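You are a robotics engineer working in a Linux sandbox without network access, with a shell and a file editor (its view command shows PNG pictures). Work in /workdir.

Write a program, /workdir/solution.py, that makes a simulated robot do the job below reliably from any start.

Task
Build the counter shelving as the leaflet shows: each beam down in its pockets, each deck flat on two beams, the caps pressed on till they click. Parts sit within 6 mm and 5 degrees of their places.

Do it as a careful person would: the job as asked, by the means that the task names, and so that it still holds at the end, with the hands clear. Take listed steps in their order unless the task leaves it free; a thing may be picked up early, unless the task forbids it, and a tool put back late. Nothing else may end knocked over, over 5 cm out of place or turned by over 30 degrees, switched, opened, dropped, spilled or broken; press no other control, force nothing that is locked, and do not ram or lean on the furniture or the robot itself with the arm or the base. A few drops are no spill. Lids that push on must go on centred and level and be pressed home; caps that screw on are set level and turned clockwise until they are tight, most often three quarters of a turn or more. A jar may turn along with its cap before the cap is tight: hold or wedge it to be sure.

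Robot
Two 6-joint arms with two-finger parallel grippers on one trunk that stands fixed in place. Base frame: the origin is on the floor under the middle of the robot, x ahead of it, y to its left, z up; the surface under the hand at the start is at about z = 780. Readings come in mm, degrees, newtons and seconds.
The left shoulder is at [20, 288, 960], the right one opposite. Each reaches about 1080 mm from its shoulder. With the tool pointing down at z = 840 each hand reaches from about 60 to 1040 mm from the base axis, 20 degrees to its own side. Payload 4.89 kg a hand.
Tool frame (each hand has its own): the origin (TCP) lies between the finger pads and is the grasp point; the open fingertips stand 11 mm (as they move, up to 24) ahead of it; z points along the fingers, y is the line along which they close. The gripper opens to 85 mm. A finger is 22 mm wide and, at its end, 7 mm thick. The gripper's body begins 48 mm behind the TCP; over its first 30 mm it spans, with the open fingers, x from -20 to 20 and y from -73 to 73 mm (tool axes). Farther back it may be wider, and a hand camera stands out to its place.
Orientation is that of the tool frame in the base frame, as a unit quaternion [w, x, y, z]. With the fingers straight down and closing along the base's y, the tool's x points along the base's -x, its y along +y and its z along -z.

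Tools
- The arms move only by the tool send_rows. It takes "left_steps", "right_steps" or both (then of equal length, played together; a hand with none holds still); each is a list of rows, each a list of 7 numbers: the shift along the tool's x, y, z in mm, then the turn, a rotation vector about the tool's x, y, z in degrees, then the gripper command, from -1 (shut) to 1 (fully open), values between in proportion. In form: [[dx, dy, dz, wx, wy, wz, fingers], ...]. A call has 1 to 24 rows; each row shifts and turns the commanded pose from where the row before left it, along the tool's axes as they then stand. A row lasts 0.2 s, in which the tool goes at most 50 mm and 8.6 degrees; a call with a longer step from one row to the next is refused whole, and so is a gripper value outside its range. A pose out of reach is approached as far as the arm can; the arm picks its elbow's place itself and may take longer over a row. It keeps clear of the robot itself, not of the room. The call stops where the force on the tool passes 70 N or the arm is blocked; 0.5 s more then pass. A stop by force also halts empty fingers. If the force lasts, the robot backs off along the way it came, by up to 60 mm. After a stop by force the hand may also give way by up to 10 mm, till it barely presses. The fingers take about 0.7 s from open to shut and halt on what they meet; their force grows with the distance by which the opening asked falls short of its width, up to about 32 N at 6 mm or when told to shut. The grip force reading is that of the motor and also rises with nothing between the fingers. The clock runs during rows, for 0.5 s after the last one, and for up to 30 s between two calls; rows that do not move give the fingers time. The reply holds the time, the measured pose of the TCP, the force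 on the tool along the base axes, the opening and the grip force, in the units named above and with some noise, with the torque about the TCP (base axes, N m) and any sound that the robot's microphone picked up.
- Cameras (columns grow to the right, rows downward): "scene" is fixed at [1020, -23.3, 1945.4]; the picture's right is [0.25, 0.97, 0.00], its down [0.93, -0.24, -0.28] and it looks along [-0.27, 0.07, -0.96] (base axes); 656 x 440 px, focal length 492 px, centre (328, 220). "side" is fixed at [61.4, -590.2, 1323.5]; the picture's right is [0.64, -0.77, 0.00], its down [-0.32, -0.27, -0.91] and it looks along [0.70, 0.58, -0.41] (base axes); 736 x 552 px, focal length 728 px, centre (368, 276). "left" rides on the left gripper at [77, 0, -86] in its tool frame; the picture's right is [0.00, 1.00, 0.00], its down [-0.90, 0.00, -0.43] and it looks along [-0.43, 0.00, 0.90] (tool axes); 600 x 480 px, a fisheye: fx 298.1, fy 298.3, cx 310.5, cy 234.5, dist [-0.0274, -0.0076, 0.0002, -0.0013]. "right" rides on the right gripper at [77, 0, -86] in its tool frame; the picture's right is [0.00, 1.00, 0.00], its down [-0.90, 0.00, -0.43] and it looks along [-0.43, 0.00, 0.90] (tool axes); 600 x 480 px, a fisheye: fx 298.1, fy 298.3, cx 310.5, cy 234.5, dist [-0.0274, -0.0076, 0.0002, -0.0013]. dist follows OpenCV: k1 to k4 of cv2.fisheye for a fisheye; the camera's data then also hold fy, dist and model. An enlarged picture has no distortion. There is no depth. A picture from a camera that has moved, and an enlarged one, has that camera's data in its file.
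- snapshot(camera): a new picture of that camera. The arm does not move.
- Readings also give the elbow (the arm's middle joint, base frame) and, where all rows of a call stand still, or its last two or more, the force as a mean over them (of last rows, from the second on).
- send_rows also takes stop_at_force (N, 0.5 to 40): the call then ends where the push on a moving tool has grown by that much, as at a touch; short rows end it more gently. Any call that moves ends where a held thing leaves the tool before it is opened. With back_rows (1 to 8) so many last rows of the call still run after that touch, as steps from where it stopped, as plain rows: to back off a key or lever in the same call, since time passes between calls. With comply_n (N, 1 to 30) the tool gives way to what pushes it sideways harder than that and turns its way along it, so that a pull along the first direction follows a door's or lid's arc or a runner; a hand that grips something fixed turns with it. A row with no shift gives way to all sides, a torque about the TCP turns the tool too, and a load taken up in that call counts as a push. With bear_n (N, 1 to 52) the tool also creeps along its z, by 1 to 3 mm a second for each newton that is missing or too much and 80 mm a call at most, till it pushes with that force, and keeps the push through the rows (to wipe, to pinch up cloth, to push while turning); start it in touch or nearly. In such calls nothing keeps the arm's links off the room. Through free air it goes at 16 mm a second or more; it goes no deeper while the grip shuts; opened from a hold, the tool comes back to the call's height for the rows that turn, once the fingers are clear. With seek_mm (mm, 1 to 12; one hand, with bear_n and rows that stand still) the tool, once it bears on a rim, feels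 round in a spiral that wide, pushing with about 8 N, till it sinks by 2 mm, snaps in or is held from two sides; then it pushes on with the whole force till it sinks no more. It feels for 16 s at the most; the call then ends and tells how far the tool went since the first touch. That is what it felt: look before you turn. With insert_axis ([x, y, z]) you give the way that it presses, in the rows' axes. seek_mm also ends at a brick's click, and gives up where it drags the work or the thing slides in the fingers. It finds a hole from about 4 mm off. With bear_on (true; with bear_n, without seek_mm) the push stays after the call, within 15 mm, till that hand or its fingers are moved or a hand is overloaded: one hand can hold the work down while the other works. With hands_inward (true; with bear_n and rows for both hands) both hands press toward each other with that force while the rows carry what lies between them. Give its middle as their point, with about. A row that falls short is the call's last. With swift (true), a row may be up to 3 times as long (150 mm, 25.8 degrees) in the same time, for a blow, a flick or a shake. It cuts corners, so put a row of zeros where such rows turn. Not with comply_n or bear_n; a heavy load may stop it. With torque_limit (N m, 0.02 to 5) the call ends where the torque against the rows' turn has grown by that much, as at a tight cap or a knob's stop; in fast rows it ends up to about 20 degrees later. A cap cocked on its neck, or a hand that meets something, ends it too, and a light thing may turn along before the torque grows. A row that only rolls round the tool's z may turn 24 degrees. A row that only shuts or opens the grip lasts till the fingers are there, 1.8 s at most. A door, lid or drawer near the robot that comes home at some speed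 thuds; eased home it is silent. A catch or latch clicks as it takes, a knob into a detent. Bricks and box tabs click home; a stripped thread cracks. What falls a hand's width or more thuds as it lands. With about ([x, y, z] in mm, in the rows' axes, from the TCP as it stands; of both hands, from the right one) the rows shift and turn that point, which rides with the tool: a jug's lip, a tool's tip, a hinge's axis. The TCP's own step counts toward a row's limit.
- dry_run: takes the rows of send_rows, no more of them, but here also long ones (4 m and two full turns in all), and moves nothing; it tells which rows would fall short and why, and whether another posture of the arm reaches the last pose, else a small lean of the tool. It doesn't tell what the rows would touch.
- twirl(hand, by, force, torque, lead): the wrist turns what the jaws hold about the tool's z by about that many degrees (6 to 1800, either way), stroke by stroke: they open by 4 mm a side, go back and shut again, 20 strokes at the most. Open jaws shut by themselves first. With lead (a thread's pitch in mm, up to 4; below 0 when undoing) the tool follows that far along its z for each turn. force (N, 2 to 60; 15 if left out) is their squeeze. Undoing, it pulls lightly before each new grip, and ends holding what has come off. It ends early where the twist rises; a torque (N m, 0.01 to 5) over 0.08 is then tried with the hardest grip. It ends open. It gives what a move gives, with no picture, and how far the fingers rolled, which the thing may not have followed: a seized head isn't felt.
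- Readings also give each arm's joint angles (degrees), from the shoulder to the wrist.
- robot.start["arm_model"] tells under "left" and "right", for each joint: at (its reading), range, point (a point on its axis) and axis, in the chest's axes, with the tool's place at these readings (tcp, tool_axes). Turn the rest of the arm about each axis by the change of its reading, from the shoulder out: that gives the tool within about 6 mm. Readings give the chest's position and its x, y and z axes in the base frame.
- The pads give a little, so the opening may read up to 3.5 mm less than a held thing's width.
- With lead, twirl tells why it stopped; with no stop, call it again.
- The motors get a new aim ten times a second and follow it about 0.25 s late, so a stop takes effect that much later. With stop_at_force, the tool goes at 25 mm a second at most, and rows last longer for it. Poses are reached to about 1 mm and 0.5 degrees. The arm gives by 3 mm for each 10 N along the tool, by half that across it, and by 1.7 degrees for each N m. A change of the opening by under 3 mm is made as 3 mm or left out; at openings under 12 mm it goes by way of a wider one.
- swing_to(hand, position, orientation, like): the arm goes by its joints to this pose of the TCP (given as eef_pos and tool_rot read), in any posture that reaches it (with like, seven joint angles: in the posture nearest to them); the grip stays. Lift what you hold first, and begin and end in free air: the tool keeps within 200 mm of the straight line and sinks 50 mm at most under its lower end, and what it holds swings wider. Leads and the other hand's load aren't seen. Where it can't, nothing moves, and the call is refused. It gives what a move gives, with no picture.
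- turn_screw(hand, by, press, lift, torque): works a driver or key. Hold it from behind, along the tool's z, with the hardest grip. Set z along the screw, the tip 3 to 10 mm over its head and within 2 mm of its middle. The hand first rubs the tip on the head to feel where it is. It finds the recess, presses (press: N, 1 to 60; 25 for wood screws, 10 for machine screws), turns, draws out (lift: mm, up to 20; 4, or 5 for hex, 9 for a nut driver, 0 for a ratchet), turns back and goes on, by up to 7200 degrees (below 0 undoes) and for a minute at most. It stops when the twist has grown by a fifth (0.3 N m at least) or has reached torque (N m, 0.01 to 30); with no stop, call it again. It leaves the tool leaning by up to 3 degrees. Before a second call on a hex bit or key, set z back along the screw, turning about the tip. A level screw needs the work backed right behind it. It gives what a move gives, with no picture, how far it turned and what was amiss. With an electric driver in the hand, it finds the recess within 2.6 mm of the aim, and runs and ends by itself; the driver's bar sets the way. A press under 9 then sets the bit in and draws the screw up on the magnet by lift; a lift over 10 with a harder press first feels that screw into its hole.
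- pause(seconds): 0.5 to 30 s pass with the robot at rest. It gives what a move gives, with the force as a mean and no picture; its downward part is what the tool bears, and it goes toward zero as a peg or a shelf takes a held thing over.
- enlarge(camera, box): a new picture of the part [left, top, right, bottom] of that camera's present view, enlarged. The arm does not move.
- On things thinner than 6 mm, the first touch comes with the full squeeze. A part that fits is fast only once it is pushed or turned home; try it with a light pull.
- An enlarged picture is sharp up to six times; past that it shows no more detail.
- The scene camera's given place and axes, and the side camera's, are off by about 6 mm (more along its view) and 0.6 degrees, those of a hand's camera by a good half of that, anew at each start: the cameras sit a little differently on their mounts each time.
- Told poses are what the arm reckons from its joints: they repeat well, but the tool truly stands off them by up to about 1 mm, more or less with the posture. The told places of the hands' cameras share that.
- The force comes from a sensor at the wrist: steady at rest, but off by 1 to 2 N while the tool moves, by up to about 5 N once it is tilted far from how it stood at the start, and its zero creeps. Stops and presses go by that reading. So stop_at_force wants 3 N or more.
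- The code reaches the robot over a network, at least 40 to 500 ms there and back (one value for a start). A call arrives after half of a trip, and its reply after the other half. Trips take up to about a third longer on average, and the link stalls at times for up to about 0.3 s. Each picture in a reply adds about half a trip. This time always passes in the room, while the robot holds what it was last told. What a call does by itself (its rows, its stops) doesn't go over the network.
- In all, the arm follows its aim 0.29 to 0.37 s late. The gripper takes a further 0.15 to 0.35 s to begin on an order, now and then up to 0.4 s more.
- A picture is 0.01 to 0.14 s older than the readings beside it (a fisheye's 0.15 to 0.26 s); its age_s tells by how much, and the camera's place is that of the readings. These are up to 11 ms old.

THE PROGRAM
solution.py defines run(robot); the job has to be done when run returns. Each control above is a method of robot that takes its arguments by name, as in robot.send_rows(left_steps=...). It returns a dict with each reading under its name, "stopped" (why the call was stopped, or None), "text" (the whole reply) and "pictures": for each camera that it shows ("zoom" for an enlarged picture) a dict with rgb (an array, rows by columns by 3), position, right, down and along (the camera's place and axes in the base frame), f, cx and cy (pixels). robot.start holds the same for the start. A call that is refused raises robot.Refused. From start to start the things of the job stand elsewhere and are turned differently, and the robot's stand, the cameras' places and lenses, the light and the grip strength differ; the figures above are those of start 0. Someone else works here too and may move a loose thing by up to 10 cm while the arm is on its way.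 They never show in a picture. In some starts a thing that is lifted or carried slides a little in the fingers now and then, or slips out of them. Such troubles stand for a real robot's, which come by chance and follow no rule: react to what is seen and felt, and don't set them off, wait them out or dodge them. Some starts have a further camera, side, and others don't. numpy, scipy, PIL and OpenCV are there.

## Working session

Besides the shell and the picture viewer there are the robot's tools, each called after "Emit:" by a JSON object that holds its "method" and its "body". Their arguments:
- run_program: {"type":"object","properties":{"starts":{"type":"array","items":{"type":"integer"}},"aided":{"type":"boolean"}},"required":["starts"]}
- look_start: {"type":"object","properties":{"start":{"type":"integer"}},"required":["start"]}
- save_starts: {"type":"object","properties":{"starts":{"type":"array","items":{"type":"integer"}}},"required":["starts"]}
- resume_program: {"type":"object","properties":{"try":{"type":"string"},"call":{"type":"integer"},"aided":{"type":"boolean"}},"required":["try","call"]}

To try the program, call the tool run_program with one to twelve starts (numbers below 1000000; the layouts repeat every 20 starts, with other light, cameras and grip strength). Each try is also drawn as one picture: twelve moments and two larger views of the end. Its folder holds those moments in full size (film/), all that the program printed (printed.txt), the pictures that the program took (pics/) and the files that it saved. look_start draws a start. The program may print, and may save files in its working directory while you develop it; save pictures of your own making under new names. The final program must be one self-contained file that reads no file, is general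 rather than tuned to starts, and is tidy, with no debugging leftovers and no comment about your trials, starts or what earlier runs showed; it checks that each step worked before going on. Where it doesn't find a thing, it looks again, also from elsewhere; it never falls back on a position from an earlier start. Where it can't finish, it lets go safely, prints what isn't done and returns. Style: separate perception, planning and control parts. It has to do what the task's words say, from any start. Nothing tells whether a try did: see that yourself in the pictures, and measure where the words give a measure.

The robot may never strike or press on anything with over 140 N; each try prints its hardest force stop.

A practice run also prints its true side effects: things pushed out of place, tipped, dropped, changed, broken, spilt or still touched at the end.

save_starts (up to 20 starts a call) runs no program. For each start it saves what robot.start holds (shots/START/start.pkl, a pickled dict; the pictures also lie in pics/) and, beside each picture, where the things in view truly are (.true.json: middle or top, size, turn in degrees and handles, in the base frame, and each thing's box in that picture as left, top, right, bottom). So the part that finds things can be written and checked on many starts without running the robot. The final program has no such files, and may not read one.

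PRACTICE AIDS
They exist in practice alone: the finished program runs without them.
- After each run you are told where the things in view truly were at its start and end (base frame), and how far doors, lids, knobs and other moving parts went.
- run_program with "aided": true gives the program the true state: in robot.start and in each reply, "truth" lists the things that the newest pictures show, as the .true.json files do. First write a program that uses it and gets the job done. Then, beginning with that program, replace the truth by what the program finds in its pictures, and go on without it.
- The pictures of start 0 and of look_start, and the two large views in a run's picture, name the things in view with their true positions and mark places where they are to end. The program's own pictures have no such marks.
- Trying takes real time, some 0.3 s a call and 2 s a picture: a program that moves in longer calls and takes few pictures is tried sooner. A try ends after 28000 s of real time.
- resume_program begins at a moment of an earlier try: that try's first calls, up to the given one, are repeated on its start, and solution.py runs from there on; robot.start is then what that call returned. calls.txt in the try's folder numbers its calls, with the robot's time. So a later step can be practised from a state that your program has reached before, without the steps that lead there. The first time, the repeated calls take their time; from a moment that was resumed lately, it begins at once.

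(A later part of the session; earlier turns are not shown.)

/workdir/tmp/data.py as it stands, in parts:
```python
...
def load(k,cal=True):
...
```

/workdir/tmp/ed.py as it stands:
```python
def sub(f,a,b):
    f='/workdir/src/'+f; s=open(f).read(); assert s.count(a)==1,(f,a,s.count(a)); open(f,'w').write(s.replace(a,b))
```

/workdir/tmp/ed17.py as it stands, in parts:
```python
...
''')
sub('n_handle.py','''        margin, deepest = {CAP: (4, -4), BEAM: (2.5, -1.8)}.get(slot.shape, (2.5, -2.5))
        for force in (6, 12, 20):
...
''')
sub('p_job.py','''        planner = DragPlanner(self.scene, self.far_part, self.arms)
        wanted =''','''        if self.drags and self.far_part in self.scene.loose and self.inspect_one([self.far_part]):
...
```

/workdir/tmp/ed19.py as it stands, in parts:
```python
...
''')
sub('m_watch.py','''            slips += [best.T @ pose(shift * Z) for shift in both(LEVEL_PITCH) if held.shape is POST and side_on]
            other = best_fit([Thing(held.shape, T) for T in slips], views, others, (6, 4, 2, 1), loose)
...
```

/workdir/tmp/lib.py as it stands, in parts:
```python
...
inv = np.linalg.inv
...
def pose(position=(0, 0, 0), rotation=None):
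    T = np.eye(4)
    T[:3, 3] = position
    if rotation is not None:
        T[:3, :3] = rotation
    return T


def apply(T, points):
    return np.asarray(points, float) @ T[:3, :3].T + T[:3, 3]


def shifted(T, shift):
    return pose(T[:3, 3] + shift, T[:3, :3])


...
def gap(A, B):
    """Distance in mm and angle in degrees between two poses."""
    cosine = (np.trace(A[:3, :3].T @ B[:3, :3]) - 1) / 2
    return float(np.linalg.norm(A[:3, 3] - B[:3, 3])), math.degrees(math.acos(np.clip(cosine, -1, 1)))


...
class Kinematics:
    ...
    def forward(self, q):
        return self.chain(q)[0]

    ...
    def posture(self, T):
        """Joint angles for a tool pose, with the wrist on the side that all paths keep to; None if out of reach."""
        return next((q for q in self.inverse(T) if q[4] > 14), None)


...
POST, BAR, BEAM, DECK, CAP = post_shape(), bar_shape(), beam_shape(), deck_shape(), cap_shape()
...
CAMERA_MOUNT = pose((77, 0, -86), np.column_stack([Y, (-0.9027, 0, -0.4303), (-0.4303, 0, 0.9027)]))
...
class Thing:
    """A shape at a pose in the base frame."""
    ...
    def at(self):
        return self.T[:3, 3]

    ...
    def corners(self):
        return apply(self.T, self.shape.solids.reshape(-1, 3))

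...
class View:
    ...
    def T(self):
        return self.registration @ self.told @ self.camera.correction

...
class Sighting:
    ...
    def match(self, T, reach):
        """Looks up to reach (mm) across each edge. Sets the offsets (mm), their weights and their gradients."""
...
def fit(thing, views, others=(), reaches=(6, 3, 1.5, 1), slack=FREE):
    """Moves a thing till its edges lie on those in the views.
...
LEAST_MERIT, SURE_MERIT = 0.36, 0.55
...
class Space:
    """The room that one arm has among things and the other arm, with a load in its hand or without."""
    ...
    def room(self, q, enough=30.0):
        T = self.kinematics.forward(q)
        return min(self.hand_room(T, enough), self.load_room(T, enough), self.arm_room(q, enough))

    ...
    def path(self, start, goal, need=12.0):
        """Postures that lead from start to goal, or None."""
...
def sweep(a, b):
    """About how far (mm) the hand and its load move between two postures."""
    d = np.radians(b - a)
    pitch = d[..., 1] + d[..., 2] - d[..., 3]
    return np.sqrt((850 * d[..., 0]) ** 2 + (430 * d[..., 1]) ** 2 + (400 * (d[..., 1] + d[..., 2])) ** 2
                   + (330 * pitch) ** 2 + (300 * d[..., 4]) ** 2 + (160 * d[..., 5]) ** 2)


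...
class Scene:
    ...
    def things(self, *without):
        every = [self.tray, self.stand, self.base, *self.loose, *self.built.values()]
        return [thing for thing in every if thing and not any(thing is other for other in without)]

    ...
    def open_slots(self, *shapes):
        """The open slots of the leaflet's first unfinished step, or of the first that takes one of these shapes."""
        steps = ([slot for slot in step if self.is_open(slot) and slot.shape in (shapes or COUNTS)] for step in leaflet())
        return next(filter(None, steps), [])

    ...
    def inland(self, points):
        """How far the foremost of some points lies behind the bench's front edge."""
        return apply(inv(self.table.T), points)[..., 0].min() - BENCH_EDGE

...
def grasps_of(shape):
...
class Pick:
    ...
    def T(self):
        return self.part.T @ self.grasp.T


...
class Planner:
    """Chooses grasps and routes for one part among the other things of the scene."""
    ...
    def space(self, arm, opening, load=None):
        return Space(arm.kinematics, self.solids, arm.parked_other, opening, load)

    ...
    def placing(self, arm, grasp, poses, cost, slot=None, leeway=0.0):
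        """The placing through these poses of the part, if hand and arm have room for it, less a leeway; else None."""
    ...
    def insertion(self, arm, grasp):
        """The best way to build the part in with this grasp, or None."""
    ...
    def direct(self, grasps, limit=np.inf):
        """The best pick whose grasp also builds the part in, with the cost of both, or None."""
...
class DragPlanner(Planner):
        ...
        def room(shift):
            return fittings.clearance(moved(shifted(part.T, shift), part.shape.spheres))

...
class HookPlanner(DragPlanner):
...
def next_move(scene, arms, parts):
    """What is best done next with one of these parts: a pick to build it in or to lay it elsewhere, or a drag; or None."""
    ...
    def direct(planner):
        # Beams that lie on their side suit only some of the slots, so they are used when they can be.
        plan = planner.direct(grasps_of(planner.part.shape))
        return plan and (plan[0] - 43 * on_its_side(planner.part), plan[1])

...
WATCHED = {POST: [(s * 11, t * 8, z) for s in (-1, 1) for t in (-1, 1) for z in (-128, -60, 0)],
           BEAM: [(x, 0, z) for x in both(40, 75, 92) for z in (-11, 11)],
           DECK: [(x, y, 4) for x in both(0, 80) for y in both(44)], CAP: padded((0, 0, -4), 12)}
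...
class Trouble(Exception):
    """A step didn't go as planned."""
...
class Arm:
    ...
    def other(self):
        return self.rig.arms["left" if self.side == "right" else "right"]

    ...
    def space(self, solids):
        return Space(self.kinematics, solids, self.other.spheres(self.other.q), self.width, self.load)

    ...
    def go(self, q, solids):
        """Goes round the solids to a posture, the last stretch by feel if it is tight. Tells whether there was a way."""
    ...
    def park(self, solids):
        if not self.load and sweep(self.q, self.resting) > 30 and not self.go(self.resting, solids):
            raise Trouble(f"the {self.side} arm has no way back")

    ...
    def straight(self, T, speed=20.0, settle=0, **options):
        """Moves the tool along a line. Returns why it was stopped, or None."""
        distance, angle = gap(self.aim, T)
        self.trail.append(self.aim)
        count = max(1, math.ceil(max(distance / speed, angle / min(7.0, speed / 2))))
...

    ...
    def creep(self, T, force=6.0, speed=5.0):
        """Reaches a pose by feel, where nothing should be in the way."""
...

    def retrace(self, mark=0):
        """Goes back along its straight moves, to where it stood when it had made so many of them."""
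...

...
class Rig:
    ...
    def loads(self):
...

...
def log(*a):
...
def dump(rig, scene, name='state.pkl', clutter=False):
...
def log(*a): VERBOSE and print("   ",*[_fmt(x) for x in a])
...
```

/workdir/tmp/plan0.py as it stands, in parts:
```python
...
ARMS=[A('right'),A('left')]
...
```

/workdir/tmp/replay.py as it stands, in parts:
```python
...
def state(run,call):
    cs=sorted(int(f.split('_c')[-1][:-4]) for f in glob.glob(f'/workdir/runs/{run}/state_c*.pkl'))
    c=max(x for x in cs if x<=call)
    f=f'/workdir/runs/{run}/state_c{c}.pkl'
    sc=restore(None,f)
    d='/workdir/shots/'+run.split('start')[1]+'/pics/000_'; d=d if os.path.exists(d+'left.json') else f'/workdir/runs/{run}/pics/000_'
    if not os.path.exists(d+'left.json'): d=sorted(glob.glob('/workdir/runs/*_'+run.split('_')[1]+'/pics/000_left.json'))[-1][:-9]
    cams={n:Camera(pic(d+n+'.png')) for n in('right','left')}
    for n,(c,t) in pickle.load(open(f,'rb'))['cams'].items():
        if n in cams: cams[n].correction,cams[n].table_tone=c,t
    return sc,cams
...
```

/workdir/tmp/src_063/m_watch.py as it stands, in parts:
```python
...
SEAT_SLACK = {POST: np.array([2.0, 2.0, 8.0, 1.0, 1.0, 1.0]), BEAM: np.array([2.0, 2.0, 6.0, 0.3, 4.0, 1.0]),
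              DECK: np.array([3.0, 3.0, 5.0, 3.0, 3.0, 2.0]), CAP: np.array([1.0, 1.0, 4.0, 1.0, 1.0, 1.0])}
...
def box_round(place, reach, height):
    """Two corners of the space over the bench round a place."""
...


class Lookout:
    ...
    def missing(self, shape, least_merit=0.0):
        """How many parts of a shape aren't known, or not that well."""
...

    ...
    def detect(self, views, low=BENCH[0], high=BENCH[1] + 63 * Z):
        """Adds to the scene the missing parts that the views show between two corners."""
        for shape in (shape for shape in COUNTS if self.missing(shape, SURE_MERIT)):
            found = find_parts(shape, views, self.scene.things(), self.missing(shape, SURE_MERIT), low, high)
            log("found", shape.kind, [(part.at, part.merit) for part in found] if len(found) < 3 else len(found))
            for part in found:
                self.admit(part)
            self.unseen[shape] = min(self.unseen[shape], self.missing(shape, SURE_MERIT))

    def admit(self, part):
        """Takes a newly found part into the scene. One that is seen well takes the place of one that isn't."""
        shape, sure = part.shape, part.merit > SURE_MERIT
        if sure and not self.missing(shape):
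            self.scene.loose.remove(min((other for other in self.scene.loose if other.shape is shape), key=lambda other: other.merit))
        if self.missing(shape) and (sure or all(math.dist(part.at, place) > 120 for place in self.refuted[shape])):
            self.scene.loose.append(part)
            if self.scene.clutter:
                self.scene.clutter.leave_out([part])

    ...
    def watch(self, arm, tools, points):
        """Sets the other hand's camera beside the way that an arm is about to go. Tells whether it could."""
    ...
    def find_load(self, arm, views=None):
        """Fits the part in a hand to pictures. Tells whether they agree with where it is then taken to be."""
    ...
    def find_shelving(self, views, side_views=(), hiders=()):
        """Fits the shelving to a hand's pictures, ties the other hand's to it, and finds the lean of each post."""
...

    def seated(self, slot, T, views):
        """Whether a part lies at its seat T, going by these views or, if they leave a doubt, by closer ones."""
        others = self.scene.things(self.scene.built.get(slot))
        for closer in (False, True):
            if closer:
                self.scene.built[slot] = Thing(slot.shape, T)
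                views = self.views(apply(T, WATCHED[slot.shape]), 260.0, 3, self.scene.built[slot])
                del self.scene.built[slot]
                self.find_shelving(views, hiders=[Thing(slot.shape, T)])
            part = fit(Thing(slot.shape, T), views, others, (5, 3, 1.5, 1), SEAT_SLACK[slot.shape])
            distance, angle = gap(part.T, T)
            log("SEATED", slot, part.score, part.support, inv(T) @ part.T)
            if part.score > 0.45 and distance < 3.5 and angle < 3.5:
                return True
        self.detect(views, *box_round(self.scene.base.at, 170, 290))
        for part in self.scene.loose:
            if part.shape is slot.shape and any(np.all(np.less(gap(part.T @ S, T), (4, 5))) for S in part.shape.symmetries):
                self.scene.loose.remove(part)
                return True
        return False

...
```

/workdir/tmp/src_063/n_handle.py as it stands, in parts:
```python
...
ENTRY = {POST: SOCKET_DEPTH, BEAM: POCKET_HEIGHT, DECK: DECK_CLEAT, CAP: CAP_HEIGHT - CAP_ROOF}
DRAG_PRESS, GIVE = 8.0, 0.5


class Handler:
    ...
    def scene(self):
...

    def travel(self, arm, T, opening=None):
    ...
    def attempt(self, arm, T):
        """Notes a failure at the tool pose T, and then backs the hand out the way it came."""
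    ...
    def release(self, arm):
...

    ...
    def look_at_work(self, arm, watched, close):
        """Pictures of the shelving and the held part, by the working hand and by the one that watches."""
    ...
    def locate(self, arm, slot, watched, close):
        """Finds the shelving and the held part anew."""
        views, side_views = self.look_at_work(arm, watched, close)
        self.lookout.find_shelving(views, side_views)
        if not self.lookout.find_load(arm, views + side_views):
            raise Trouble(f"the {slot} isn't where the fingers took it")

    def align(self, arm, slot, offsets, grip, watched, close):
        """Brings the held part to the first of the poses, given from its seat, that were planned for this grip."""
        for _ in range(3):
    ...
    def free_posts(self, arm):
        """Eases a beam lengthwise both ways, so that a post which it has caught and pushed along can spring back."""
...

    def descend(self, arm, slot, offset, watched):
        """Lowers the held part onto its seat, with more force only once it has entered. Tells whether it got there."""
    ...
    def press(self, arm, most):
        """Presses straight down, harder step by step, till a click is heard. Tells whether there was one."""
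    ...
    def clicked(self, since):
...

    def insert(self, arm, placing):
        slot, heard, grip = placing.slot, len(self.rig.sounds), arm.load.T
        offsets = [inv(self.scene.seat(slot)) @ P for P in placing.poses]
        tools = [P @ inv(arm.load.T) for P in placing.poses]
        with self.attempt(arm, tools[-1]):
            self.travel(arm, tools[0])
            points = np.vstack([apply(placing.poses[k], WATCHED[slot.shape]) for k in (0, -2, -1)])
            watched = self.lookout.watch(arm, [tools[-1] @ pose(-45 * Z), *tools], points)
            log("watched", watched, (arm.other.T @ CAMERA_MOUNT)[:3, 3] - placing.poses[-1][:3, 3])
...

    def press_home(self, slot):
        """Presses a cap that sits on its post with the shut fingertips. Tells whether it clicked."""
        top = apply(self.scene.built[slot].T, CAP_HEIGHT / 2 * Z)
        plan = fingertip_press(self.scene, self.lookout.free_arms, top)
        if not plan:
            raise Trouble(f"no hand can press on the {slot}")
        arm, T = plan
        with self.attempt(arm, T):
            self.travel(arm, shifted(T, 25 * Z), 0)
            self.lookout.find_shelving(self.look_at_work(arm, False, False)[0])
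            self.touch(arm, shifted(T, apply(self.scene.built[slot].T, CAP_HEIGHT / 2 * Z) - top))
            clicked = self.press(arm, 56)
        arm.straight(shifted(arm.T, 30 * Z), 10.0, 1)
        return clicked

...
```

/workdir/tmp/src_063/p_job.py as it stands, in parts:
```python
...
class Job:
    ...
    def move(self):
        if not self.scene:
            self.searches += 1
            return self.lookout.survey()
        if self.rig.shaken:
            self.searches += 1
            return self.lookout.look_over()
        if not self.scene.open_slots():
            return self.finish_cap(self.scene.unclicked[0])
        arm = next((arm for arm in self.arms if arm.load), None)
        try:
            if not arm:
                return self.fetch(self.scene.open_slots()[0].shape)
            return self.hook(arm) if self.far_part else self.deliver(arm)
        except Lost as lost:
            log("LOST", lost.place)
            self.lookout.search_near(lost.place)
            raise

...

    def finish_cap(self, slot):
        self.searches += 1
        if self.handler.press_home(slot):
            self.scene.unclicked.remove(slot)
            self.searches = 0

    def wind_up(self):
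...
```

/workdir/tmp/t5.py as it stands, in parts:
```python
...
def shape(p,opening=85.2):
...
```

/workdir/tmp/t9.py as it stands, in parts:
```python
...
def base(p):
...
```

```bash
cd /workdir/tmp; cat > ed30.py <<'EOF'
from ed import sub
# --- caps found on their posts
sub('m_watch.py','''        """Adds to the scene the missing parts that the views show between two corners."""
''','''        """Adds to the scene the missing parts that the views show between two corners."""
        self.find_caps_on_posts(views)
''')
sub('m_watch.py','''    def admit(self, part):
''','''    def find_caps_on_posts(self, views):
        """Looks for missing caps on the posts' tops. One that sits there only remains to be pressed home."""
        for slot in self.scene.open_slots():
            seat = self.scene.seat(slot)
            hand_off = all(math.dist(load.at, seat[:3, 3]) > 45 for load in self.rig.loads())
            if slot.shape is CAP and hand_off and self.missing(CAP, SURE_MERIT) and self.shows(slot, seat, views, 20):
                self.scene.built[slot] = Thing(CAP, seat)
                self.scene.unclicked.append(slot)

    def admit(self, part):
''')
sub('m_watch.py','''    def seated(self, slot, T, views):
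        """Whether a part lies at its seat T, going by these views or, if they leave a doubt, by closer ones."""
        others = self.scene.things(self.scene.built.get(slot))
        for closer in (False, True):
            if closer:
                self.scene.built[slot] = Thing(slot.shape, T)
                views = self.views(apply(T, WATCHED[slot.shape]), 260.0, 3, self.scene.built[slot])
                del self.scene.built[slot]
                self.find_shelving(views, hiders=[Thing(slot.shape, T)])
            part = fit(Thing(slot.shape, T), views, others, (5, 3, 1.5, 1), SEAT_SLACK[slot.shape])
            distance, angle = gap(part.T, T)
            log("SEATED", slot, part.score, part.support, inv(T) @ part.T)
            if part.score > 0.45 and distance < 3.5 and angle < 3.5:
                return True
        self.detect(views, *box_round(self.scene.base.at, 170, 290))
''','''    def shows(self, slot, T, views, least_support=0):
        """Whether the views show a part at a slot's seat T."""
        part = fit(Thing(slot.shape, T), views, self.scene.things(), (5, 3, 1.5, 1), SEAT_SLACK[slot.shape])
        distance, angle = gap(part.T, T)
        log("SEATED", slot, part.score, part.support, inv(T) @ part.T)
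        return part.score > 0.45 and part.support > least_support and distance < 3.5 and angle < 3.5

    def seated(self, slot, T, views):
        """Whether a part lies at its seat T, going by these views or, if they leave a doubt, by closer ones."""
        if self.shows(slot, T, views):
            return True
        supposed = self.scene.built[slot] = Thing(slot.shape, T)
        try:
            views = self.views(apply(T, WATCHED[slot.shape]), 260.0, 3, supposed)
        finally:
            del self.scene.built[slot]
        self.find_shelving(views, hiders=[supposed])
        if self.shows(slot, T, views):
            return True
        self.detect(views, *box_round(self.scene.base.at, 170, 290))
''')
sub('n_handle.py','''        self.lookout.find_shelving(views, side_views)
        if not self.lookout.find_load(arm, views + side_views):
''','''        self.lookout.find_shelving(views, side_views)
        self.lookout.find_caps_on_posts(views + side_views)
        if slot in self.scene.built:
            raise Trouble(f"the {slot} is there already")
        if not self.lookout.find_load(arm, views + side_views):
''')
# --- insertion: a part lost over its seat, and the way inland
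s=open('/workdir/src/n_handle.py').read()
a=s.index('    def insert(self, arm, placing):'); b=s.index('    def press_home(self, slot):')
s=s[:a]+'''    def carry_inland(self, arm, T):
        """Brings a load toward a pose by a way well behind the bench's edge, over which it might bounce if it fell."""
        solids = self.scene.solids()
        arm.other.park(solids)
        for P in (arm.T, T):
            lacking = CARRY_INLAND - self.scene.inland(P[:3, 3])
            q = arm.kinematics.posture(shifted(P, lacking * X))
            if lacking > 20 and q is not None and arm.space(solids).room(q) > 15:
                arm.go(q, solids)

    def guide_in(self, arm, slot, offsets, grip, watched):
        """Leads the held part through its poses, given from its seat, and down onto that seat."""
        self.align(arm, slot, offsets, grip, watched, False)
        for k in range(1, len(offsets) - 1):
            arm.creep(self.scene.seat(slot) @ offsets[k] @ inv(arm.load.T), 5.0)
            if slot.shape is BEAM and k == len(offsets) - 2:
                self.free_posts(arm)
            self.align(arm, slot, offsets[k:], grip, watched, True)
        for retries in (2, 1, 0):
            mark = len(arm.trail)
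            if self.descend(arm, slot, offsets[-1], watched):
                return
            if not retries:
                raise Trouble(f"the {slot} doesn't go in")
            arm.retrace(mark)
            self.align(arm, slot, offsets[-2:], grip, watched, True)

    def insert(self, arm, placing):
        """Builds the held part in, lets go, and looks whether it sits in its place."""
        slot, heard, grip = placing.slot, len(self.rig.sounds), arm.load.T
        offsets = [inv(self.scene.seat(slot)) @ P for P in placing.poses]
        tools = [P @ inv(arm.load.T) for P in placing.poses]
        with self.attempt(arm, tools[-1]):
            if slot.shape is CAP:
                self.carry_inland(arm, tools[0])
            self.travel(arm, tools[0])
            points = np.vstack([apply(placing.poses[k], WATCHED[slot.shape]) for k in (0, -2, -1)])
            watched = self.lookout.watch(arm, [tools[-1] @ pose(-45 * Z), *tools], points)
            log("watched", watched, (arm.other.T @ CAMERA_MOUNT)[:3, 3] - placing.poses[-1][:3, 3])
        try:
            with self.attempt(arm, tools[-1]):
                self.guide_in(arm, slot, offsets, grip, watched)
                if slot.shape is CAP and not self.clicked(heard):
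                    self.press(arm, 36)
                    arm.straight(arm.T, 5.0, 2)
            self.release(arm)
            trouble = Trouble(f"the {slot} isn't in its place")
        except Lost as lost:
            # A part that leaves the fingers over its seat may well have dropped into it.
            trouble = lost
        views, side_views = self.look_at_work(arm, watched, False)
        self.lookout.find_shelving(views, side_views, [Thing(slot.shape, self.scene.seat(slot) @ offsets[-1])])
        seat = self.scene.seat(slot) @ offsets[-1]
        if not self.lookout.seated(slot, seat, views + side_views):
            raise trouble
        self.scene.built[slot] = Thing(slot.shape, seat)
        if slot.shape is CAP and not self.clicked(heard):
            self.scene.unclicked.append(slot)

'''+s[b:]
s=s.replace('DRAG_PRESS, GIVE = 8.0, 0.5\n','DRAG_PRESS, GIVE, CARRY_INLAND = 8.0, 0.5, 140.0\n')
open('/workdir/src/n_handle.py','w').write(s)
# --- every unclicked cap gets its turn
sub('p_job.py','''            return self.finish_cap(self.scene.unclicked[0])
''','''            return self.finish_cap()
''')
sub('p_job.py','''    def finish_cap(self, slot):
        self.searches += 1
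        if self.handler.press_home(slot):
            self.scene.unclicked.remove(slot)
            self.searches = 0
''','''    def finish_cap(self):
        """Presses on the next in turn of the caps that haven't clicked."""
        waiting = self.scene.unclicked
        waiting.append(waiting.pop(0))
        self.searches += 1
        if self.handler.press_home(waiting[-1]):
            waiting.pop()
            self.searches = 0
''')
EOF
python3 ed30.py && ./lib.sh && echo ok; ls | tr '\n' ' ' | cut -c1-3000; grep -ln "class Fake\|class Mock\|class Sim" *.py
```

```text
ok
ba0.py ba1.py build.sh c1.py c2.pkl c2.py c3.py c4.py c4.sh cal cap_new.txt cap_old.txt chk.py data.py dev.py e.py e1.py e2.py e3.py e4.py e40.py e41.py e42.py e43.py e44.py e45.py e46.py e47.py e48.py e49.py e5.py e6.py e7.py e8.py ed.py ed15.py ed17.py ed18.py ed19.py ed20.py ed30.py edit1.py edit2.py edit3.py epi.pkl exp_base.py final.py final_out.py header.txt kin0.py lib.py lib.sh lp.py m.png m1.png m2.png m3.png m_007_start0.png m_007_start19.png mem.txt mont.py o.png o0.txt o1.png o1.txt o7.txt ov.py plan0.py plan1.py plan1_13.txt plan1_all.txt plan1_new.txt plan2.py plan2.txt plan2_new.txt plan3.py pp.py replay.py s1.py s2.py s2a.txt s3.py show.sh solution_061.py solution_062.py solution_063.py src_026 src_028 src_029 src_030 src_030pre src_041 src_042 src_044 src_046 src_051 src_056 src_059 src_060 src_062 src_063 sum.sh t1.py t10.py t11.py t12.py t13.py t14.py t15.py t16.py t17.py t18.py t19.py t2.py t20.py t21.py t22.py t23.py t24.py t3.py t4.py t5.py t6.py t7.py t8.py t9.py tidyv.py top.py u1.py u10.py u11.py u12.py u13.py u14.py u2.py u3.py u30.py u4.py u5.py u6.py u7.py u8.py u9.py v1.py v2.py v3.py v4.py w1.py w10.py w11.py w12.py w13.py w14.py w15.py w16.py w17.py w18.py w19.py w2.py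 w3.py w4.py w5.py w6.py w7.py w8.py w9.py x.sh x1.py x2.py x3.py x4.py x5.py x6.py x7.py x8.py x9.py y1.py y2.py y3.py y4.py y5.py y6.py y7.py y8.py y9.py 
```

```bash
cd /workdir/tmp; cat plan0.py | head -60; sed -n '/^def fingertip_press/,/^$/p' ../src/h_shifts.py; sed -n '/^def next_move/,/^def /p' ../src/h_shifts.py; grep -c "" ../runs/0*/log.txt | tail -5; grep -l "press_home\|LOST" ../runs/*/log.txt | wc -l; grep -h -B3 -A3 "LOST" ../runs/05[69]*/log.txt ../runs/060*/log.txt | cut -c1-160 | head -80
```

```text
from data import *
from t13 import SH
START=pickle.load(open('/workdir/shots/0/start.pkl','rb'))
class A:
    def __init__(s,side):
        s.side=side; s.kinematics=Kinematics(side,START); s.shoulder=s.kinematics.base*s.kinematics.flip
    def parked(s):
        T=pose((400,-450*s.kinematics.flip[1],1150),np.diag([-1.,1,-1])); q=next(q for q in s.kinematics.inverse(T) if q[4]>14)
        limbs,wrist=link_spheres(s.kinematics.chain(q)[1])
        return np.vstack([limbs+LIMB_BERTH,wrist,moved(T,hand_spheres(85))[::4]])
ARMS=[A('right'),A('left')]
ARMS[0].parked_other,ARMS[1].parked_other=ARMS[1].parked(),ARMS[0].parked()
def scene_of(k):
    f=f'cal/c{k}.pkl'
    W=[Thing(SH[a],T,s) for a,T,s in pickle.load(open(f'cal/w{k}.pkl','rb'))]
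    W=[t for t in W if t.at[0]>560]
    if not os.path.exists(f):
        views,truth,cams=load(k); learn_table_tone(views); pickle.dump((Clutter(views,W,W[1]),truth),open(f,'wb'))
    sc=Scene(W[1],W[0],W[2]); sc.loose=W[3:]; sc.clutter,truth=pickle.load(open(f,'rb'))
    for x in truth:
        if 'ving post' in x['name'] and min(np.linalg.norm(t.at-x['centre']) for t in sc.loose)>20:
            sc.loose.append(Thing(POST,pose(x['centre'],rot(Z,x['yaw']+90)@LYING_POST)))
    sc.clutter.taken=sc.clutter.distance<0; sc.clutter.leave_out(sc.things())
    return sc
def say(t):
    R=t.T[:3,:3]; return f'{t.at.round().astype(int)} az{math.degrees(math.atan2(R[1,2],R[0,2])):.0f} el{math.degrees(math.asin(R[2,2])):.0f} roll{math.degrees(math.asin(min(1,abs(R[2,0])))):.0f}'
def job(k):
    sc=scene_of(k); msg=f'== {k} stand pitch {turn_of(sc.stand.T[:3,:3])[1]:.0f} y{sc.stand.at[1]:.0f}\n'; slots=leaflet()[0]
    while slots:
        opts=[]; t0=time.time()
        for p in [t for t in sc.loose if t.shape is POST]:
            pl=Planner(sc,p); d=pl.direct(pl.picks(ARMS,grasps_of(POST)),slots)
            if d: opts.append(d)
        if not opts: break
        pick,pc=min(opts,key=lambda d:d[0].cost+d[1].cost); g=pick.grasp
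        msg+=f'  {say(pick.part)} {pick.arm.side} w{g.width} z{g.spot[2]:.0f} tilt{math.degrees(math.asin(-g.T[2,2])):.0f} -> {pc.slot} cost {pick.cost:.0f}+{pc.cost:.0f} lifts{len(pick.lifts)} {time.time()-t0:.0f}s\n'
        sc.loose.remove(pick.part); slots.remove(pc.slot); sc.built[pc.slot]=Thing(POST,pc.poses[-1])
    for p in [t for t in sc.loose if t.shape is POST]:
        t0=time.time(); pl=Planner(sc,p); a=pl.picks(ARMS,grasps_of(POST)); b=pl.picks(ARMS,skew_grasps_of(POST))
        msg+=f'  LEFT {say(p)} picks {len(a)} ok {sum(pl.complete(x) for x in a[:8])} skew {len(b)} ok {sum(pl.complete(x) for x in b[:8])} {time.time()-t0:.0f}s\n'
    return msg
if __name__=='__main__':
    from multiprocessing import Pool
    cv2.setNumThreads(1); t0=time.time(); print([len(grasps_of(s)) for s in(POST,BEAM,DECK,CAP)],len(skew_grasps_of(POST)),time.time()-t0)
    for m in Pool(2).imap(job,[int(a) for a in sys.argv[1:]] or [k for k in KS if k!=14]): print(m,end='',flush=True)
def fingertip_press(scene, arms, point):
    """The arm and the tool pose that best set the shut fingertips on a point from above, or None."""
    options = []
    for arm, yaw in itertools.product(arms, range(0, 360, 30)):
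        T = pose(point + fingertip(0) * Z, rot(Z, yaw) @ rot(Y, 180))
        q, above = arm.kinematics.posture(T), arm.kinematics.posture(shifted(T, 9 * Z))
        if q is not None and above is not None and Space(arm.kinematics, scene.solids(), arm.parked_other, 0).room(above) > 5:
            options.append((comfort_cost(q, arm.kinematics) + 0.01 * sweep(arm.resting, q) + scene.failure_cost(T), arm, T))
    return min(options, key=lambda option: option[0])[1:] if options else None

def next_move(scene, arms, parts):
    """What is best done next with one of these parts: a pick to build it in or to lay it elsewhere, or a drag; or None."""
    planners = [DragPlanner(scene, part, arms) for part in parts]

    def direct(planner):
        # Beams that lie on their side suit only some of the slots, so they are used when they can be.
        plan = planner.direct(grasps_of(planner.part.shape))
        return plan and (plan[0] - 43 * on_its_side(planner.part), plan[1])

    def removal(planner):
        shape = planner.part.shape
        plan = planner.removal(grasps_of(shape)) or planner.removal(skew_grasps_of(shape))
        return plan and (plan[0] + 45, plan[1])

    def drag(planner):
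        plan = planner.drag()
        return plan and (90 + 0.01 * plan[0] + 16 * scene.unmoved.count(planner.part), plan[1])

    pulls = {planner: planner.unwedging() for planner in planners}
    planners = [planner for planner in planners if not pulls[planner]]
    cost, move = min(filter(None, pulls.values()), key=lambda plan: plan[0], default=(np.inf, None))
    for kind, least in ((direct, 0), (removal, 50), (drag, 95)):
        if cost > least:
            cost, move = min([(cost, move), *filter(None, map(kind, planners))], key=lambda plan: plan[0])
    if move:
        move.cost = cost
    return move


def hook_pick(scene, arms, part):
../runs/060_start267/log.txt:845
../runs/060_start270/log.txt:866
../runs/060_start276/log.txt:864
../runs/060_start277/log.txt:970
../runs/060_start279/log.txt:757
21
c245 p76 t618 load 1 False 0.81 109.1 [-0.02 -0.94 -0.42 0.19 -0.01 -0.02]
c245 p76 t618 INSERT front right post 0.00
c247 p76 t621    reply [stopped in row 4 (left hand): the held thing left the tool; the commanded pose is now the measured one] []
c247 p76 t621 LOST [839.4 98.5 991.9]
c253 p79 t631 found post [[[848.0 39.7 786.6] 0.72]]
c253 p79 t631 found beam [[[776.4 -214.8 810.8] 0.56]]
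c253 p79 t631 TROUBLE a part has slipped out of the left hand
--
c79 p32 t200 approach None [0.16 -0.04 -0.21 -0.03 -0.38 -0.07] [-0.50 -0.30 -0.10]
c80 p32 t202 shut 20.0 20 [-0.20 -0.10 -0.10] 38.5
c81 p32 t206    reply [heard: thud stopped in row 16 (right hand): the held thing left the tool; the commanded pose is now the measured one] [heard]
c84 p32 t215 LOST [850.9 -573.3 882.8]
c90 p35 t230 found post [[[851.0 -598.0 795.3] 0.81]]
c90 p35 t230 TROUBLE a part has slipped out of the right hand
c90 p35 t230 CHECKPOINT built 1 real 305 cpu 41 MB 651
--
c238 p77 t597 approach None [0.04 -0.07 -0.15 0.05 -0.01 -0.27] [1.00 1.60 2.30]
c239 p77 t599 shut 23.7 20 [6.50 3.10 10.2] 38.7
c240 p77 t601    reply [stopped in row 6 (right hand): the held thing left the tool; the commanded pose is now the measured one] []
c244 p77 t610 LOST [1038.3 -355.6 833.1]
c250 p80 t625 found post [[[1032.1 -349.3 786.0] 0.72]]
c250 p80 t625 TROUBLE a part has slipped out of the right hand
c250 p80 t625 CHECKPOINT built 3 real 761 cpu 85 MB 651
--
c569 p181 t1517 load 1 False 0.76 44.1 [0.02 0.24 0.06 -0.01 -0.00 -0.12]
c569 p181 t1517 INSERT front beam of level 1 1.04
c570 p181 t1520    reply [heard: thud stopped in row 5 (right hand): the held thing left the tool; the commanded pose is now the measured one] [heard]
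c570 p181 t1520 LOST [740.9 -232.1 1047.9]
c576 p184 t1534 found beam [[[741.8 -280.2 796.9] 0.79]]
c576 p184 t1534 TROUBLE a part has slipped out of the right hand
c576 p184 t1534 CHECKPOINT built 5 real 1935 cpu 337 MB 651
--
c1134 p372 t2908 load 1 False 0.81 39.8 [-0.01 -0.27 -0.19 -0.00 0.05 0.00]
c1134 p372 t2908 STAGE [740.0 -424.6 784.0 90.0 0.00 0.00]
c1135 p372 t2916    reply [stopped in row 4 (right hand): the held thing left the tool; the commanded pose is now the measured one] []
c1135 p372 t2916 LOST [739.3 -425.2 850.2]
c1141 p375 t2930 found beam [[[738.4 -424.2 785.0] 0.86]]
c1141 p375 t2930 TROUBLE a part has slipped out of the right hand
c1141 p375 t2930 CHECKPOINT built 11 real 3685 cpu 633 MB 651
--
c1168 p383 t2998 approach None [0.34 0.13 -0.99 -0.19 0.11 0.02] [-0.20 1.80 0.30]
c1169 p383 t3000 shut 22.1 22 [-0.20 1.80 0.60] 38.5
c1170 p383 t3004    reply [stopped in row 13 (right hand): the held thing left the tool; the commanded pose is now the measured one] []
c1173 p383 t3012 LOST [750.9 -425.6 867.7]
c1179 p386 t3024 found beam [[[741.0 -422.7 784.9] 0.84]]
c1179 p386 t3024 TROUBLE a part has slipped out of the right hand
c1179 p386 t3024 CHECKPOINT built 11 real 3784 cpu 649 MB 651
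--
c48 p19 t127 approach None [0.37 0.04 0.13 -0.09 0.02 0.05] [0.00 0.10 2.00]
c49 p19 t129 shut 19.9 20 [1.20 0.30 0.50] 38.7
c50 p19 t131    reply [stopped in row 9 (right hand): the held thing left the tool; the commanded pose is now the measured one] []
c53 p19 t138 LOST [974.8 -483.8 848.3]
c59 p22 t149 found post [[[972.7 -477.3 792.4] 0.75]]
c59 p22 t149 found beam [[[782.6 -377.9 801.3] 0.56]]
c59 p22 t149 TROUBLE a part has slipped out of the right hand
--
c144 p52 t344 load 1 False 0.89 72.7 [-0.04 0.40 -0.02 -0.43 0.01 0.03]
c144 p52 t344 INSERT rear left post 0.00
c145 p52 t347    reply [stopped in row 7 (right hand): the held thing left the tool; the commanded pose is now the measured one] []
c145 p52 t347 LOST [807.6 -369.7 994.4]
c151 p55 t359 found post [[[776.8 -452.6 821.3] 0.47]]
c151 p55 t359 TROUBLE a part has slipped out of the right hand
c151 p55 t359 CHECKPOINT built 0 real 449 cpu 54 MB 639
--
c231 p76 t531 approach None [0.20 0.30 -0.32 -0.08 -0.02 0.26] [0.60 1.90 -0.80]
c232 p76 t533 shut 23.2 20 [5.70 2.70 3.80] 39.8
c233 p76 t534    reply [stopped in row 6 (right hand): the held thing left the tool; the commanded pose is now the measured one] []
c237 p76 t545 LOST [1041.3 -383.0 831.6]
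c243 p79 t558 found post [[[1023.3 -338.4 787.5] 0.83]]
c243 p79 t558 TROUBLE a part has slipped out of the right hand
c243 p79 t558 CHECKPOINT built 3 real 659 cpu 78 MB 653
--
c1124 p323 t2940    reply [hardest press of base, trunk or arm so far: 37 N] [hardest press of base, trunk or arm so far]
c1125 p323 t2941    reply [hardest press of base, trunk or arm so far: 37 N] [hardest press of base, trunk or arm so far]
c1126 p323 t2944    reply [hardest press of base, trunk or arm so far: 37 N] [hardest press of base, trunk or arm so far]
c1126 p323 t2944 LOST [928.4 490.2 885.8]
c1127 p323 t2947    reply [hardest press of base, trunk or arm so far: 37 N] [hardest press of base, trunk or arm so far]
c1129 p324 t2952    reply [hardest press of base, trunk or arm so far: 37 N] [hardest press of base, trunk or arm so far]
c1131 p325 t2957    reply [hardest press of base, trunk or arm so far: 37 N] [hardest press of base, trunk or arm so far]
--
```

```bash
cd /workdir/tmp; export OMP_NUM_THREADS=1; grep -n "seated(\|finish_cap\|unclicked" ../src/*.py; cat > u31.py <<'EOF'
from replay import *
import re,sys
def along(kin,pts):
    return np.array([kin.forward(a+(b-a)*t)[:3,3] for a,b in zip(pts,pts[1:]) for t in np.linspace(0,1,2+int(sweep(a,b)/10))])
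for run in sys.argv[1:]:
    L=open(f'/workdir/runs/{run}/log.txt').read().split('\n')
    for l in L:
        m=re.match(r'c(\d+) p(\d+) t\d+ INSERT (front|rear) (left|right) cap',l)
        if not m: continue
        sc,cams=state(run,int(m[1]))
        mv=next_move(sc,ARMS,[p for p in sc.loose if p.shape is CAP])
        if not isinstance(mv,Pick): print(run,'no pick'); continue
        pl=Planner(sc,mv.part,ARMS); pc=pl.insertion(mv.arm,mv.grasp)
        if not pc: print(run,'staging'); continue
        sc.loose.remove(mv.part); kin=mv.arm.kinematics
        sp=Space(kin,sc.solids(),mv.arm.parked_other,mv.grasp.width,Thing(CAP,mv.grasp.held))
        A,B=mv.lifts[-1],pc.poses[0]@inv(mv.grasp.held)
        old=along(kin,sp.path(kin.posture(A),kin.posture(B)))
        qs=[kin.posture(A)]
        for P in (A,B):
            lack=CARRY_INLAND-sc.inland(P[:3,3]); q=kin.posture(shifted(P,lack*X))
            if lack>20 and q is not None and sp.room(q)>15: qs.append(q)
        qs.append(kin.posture(B))
        new=along(kin,[p for a,b in zip(qs,qs[1:]) for p in sp.path(a,b)])
        def risk(P):
            d=np.r_[0,np.linalg.norm(np.diff(P,axis=0),axis=1)]; inl=np.array([sc.inland(p) for p in P]); over=np.abs(P[:,1]-sc.base.at[1])<95
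            return f'len {d.sum():.0f} min inland {inl.min():.0f} risky len {d[(inl<100)&(P[:,2]>900)&~over].sum():.0f}'
        print(run,pc.slot,mv.part.at.round(),len(qs)-2,'old',risk(old),'| new',risk(new),flush=True)
EOF
(python3 u31.py 060_start264 060_start267 060_start270 056_start231 > o0.txt 2>&1 &) ; python3 u31.py 060_start276 060_start277 060_start279 059_start233; sleep 3; cat o0.txt
```

```text
../src/h_plans.py:23:        self.failures, self.jams, self.unmoved, self.unclicked, self.drag_goals = [], [], [], [], {}
../src/m_watch.py:78:                self.scene.unclicked.append(slot)
../src/m_watch.py:318:    def seated(self, slot, T, views):
../src/n_handle.py:324:        if not self.lookout.seated(slot, seat, views + side_views):
../src/n_handle.py:328:            self.scene.unclicked.append(slot)
../src/p_job.py:39:        return [slot for slot in slots if not self.scene or slot not in self.scene.built or slot in self.scene.unclicked]
../src/p_job.py:49:            return self.finish_cap()
../src/p_job.py:172:    def finish_cap(self):
../src/p_job.py:174:        waiting = self.scene.unclicked
060_start276 rear left cap [ 685. -132.  797.] 1 old len 485 min inland 70 risky len 253 | new len 587 min inland 70 risky len 0
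060_start276 rear right cap [684. 231. 798.] 1 old len 526 min inland 70 risky len 269 | new len 587 min inland 70 risky len 0
060_start276 front left cap [729. 222. 797.] 2 old len 307 min inland 53 risky len 80 | new len 408 min inland 53 risky len 49
060_start276 front left cap [768. 296. 798.] 1 old len 1129 min inland -122 risky len 535 | new len 1200 min inland -71 risky len 459
060_start276 front right cap [ 631. -230.  789.] 1 old len 311 min inland 5 risky len 289 | new len 495 min inland 5 risky len 233
060_start277 rear left cap [636. 334. 795.] 1 old len 292 min inland 69 risky len 19 | new len 473 min inland 69 risky len 0
060_start277 rear right cap [635. -31. 797.] 1 old len 282 min inland 69 risky len 122 | new len 375 min inland 69 risky len 0
060_start277 front left cap [697. 351. 795.] 1 old len 294 min inland 54 risky len 81 | new len 362 min inland 54 risky len 52
060_start277 front left cap [697. 351. 795.] 1 old len 294 min inland 54 risky len 81 | new len 362 min inland 54 risky len 52
060_start277 front right cap [700. -31. 796.] 1 old len 292 min inland 53 risky len 92 | new len 393 min inland 53 risky len 52
060_start279 rear left cap [ 634. -130.  797.] 1 old len 538 min inland 70 risky len 258 | new len 595 min inland 70 risky len 0
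060_start279 rear right cap [696. 233. 797.] 0 old len 516 min inland 131 risky len 0 | new len 516 min inland 131 risky len 0
060_start279 front left cap [ 699. -131.  797.] 1 old len 529 min inland 53 risky len 16 | new len 618 min inland 53 risky len 48
060_start279 front right cap [577. 234. 791.] 1 old len 517 min inland -7 risky len 294 | new len 654 min inland -7 risky len 366
059_start233 rear left cap [699. 235. 798.] 0 old len 359 min inland 66 risky len 198 | new len 359 min inland 66 risky len 198
059_start233 rear right cap [ 681. -132.  798.] 0 old len 375 min inland 32 risky len 152 | new len 375 min inland 32 risky len 152
059_start233 front left cap [ 646. -133.  796.] 0 old len 525 min inland 24 risky len 314 | new len 525 min inland 24 risky len 314
059_start233 front right cap [625. 245. 791.] 2 old len 540 min inland 35 risky len 310 | new len 725 min inland 35 risky len 71
060_start264 rear left cap [651. 246. 797.] 1 old len 320 min inland 80 risky len 8 | new len 346 min inland 80 risky len 0
060_start264 rear right cap [693. 276. 797.] 0 old len 571 min inland 127 risky len 0 | new len 571 min inland 127 risky len 0
060_start264 front left cap [ 636. -133.  797.] 2 old len 519 min inland 51 risky len 304 | new len 684 min inland 51 risky len 50
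060_start264 front right cap [ 700. -133.  799.] 1 old len 292 min inland 51 risky len 97 | new len 373 min inland 51 risky len 50
060_start267 rear left cap [688. 307. 798.] 0 old len 278 min inland 122 risky len 0 | new len 278 min inland 122 risky len 0
060_start267 rear right cap [635. -83. 797.] 1 old len 287 min inland 69 risky len 119 | new len 347 min inland 69 risky len 0
060_start267 front left cap [700. -83. 796.] 0 old len 531 min inland 52 risky len 17 | new len 531 min inland 52 risky len 17
060_start267 front right cap [574. 275. 790.] 1 old len 504 min inland -8 risky len 282 | new len 641 min inland -8 risky len 348
060_start270 rear left cap [788. 211. 796.] 0 old len 308 min inland 135 risky len 0 | new len 308 min inland 135 risky len 0
060_start270 rear right cap [ 634. -231.  797.] 1 old len 308 min inland 69 risky len 48 | new len 352 min inland 69 risky len 0
060_start270 front left cap [ 700. -231.  797.] 1 old len 528 min inland 53 risky len 16 | new len 606 min inland 53 risky len 53
060_start270 front right cap [574. 141. 790.] 1 old len 523 min inland -10 risky len 298 | new len 659 min inland -10 risky len 357
056_start231 rear left cap [685. 249. 798.] 0 old len 282 min inland 119 risky len 0 | new len 282 min inland 119 risky len 0
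056_start231 rear right cap [ 637. -132.  796.] 1 old len 289 min inland 71 risky len 168 | new len 358 min inland 71 risky len 0
056_start231 front left cap [ 696. -131.  797.] 1 old len 527 min inland 53 risky len 16 | new len 615 min inland 53 risky len 50
056_start231 front right cap [620. 249. 797.] 1 old len 549 min inland 50 risky len 25 | new len 619 min inland 50 risky len 55
```

```bash
cd /workdir/tmp; export OMP_NUM_THREADS=1; cat > u32.py <<'EOF'
from replay import *
import re,sys
out=[]
for run in sys.argv[2:]:
    cs=sorted(int(f.split('_c')[-1][:-4]) for f in glob.glob(f'/workdir/runs/{run}/state_c*.pkl'))
    L=open(f'/workdir/runs/{run}/log.txt').read().split('\n'); seen=set()
    for l in L:
        m=re.match(r'c(\d+) p(\d+) t\d+ INSERT (.*) [\d.]+$',l)
        if not m or m[3] in seen or int(m[1])<cs[0]: continue
        seen.add(m[3])
        sc,cams=state(run,int(m[1])); shape=sc.open_slots()[0].shape
        plans=[Planner(sc,p,ARMS).direct(grasps_of(shape)) for p in sc.loose if p.shape is shape]
        plans=[p for p in plans if p]
        if not plans: continue
        mv=min(plans,key=lambda p:p[0])[1]
        pc=Planner(sc,mv.part,ARMS).insertion(mv.arm,mv.grasp)
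        out.append((run,int(m[1]),str(pc.slot),shape.kind,mv.part.at,ARMS.index(mv.arm),mv.grasp.width,mv.grasp.held,mv.T,mv.lifts,pc.poses[0]@inv(mv.grasp.held)))
pickle.dump(out,open(sys.argv[1],'wb'))
EOF
(python3 u32.py cal/carry0.pkl 060_start264 060_start267 060_start270 056_start231 > o0.txt 2>&1 &) ; time python3 u32.py cal/carry1.pkl 060_start276 060_start277 060_start279 059_start233; sleep 15; cat o0.txt; ls -la cal/carry*
```

```text
-rw-r--r-- 1 agent agent 43203 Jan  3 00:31 cal/carry0.pkl
-rw-r--r-- 1 agent agent 45148 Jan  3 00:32 cal/carry1.pkl
real	6m18.669s
user	6m14.380s
sys	0m1.628s
```

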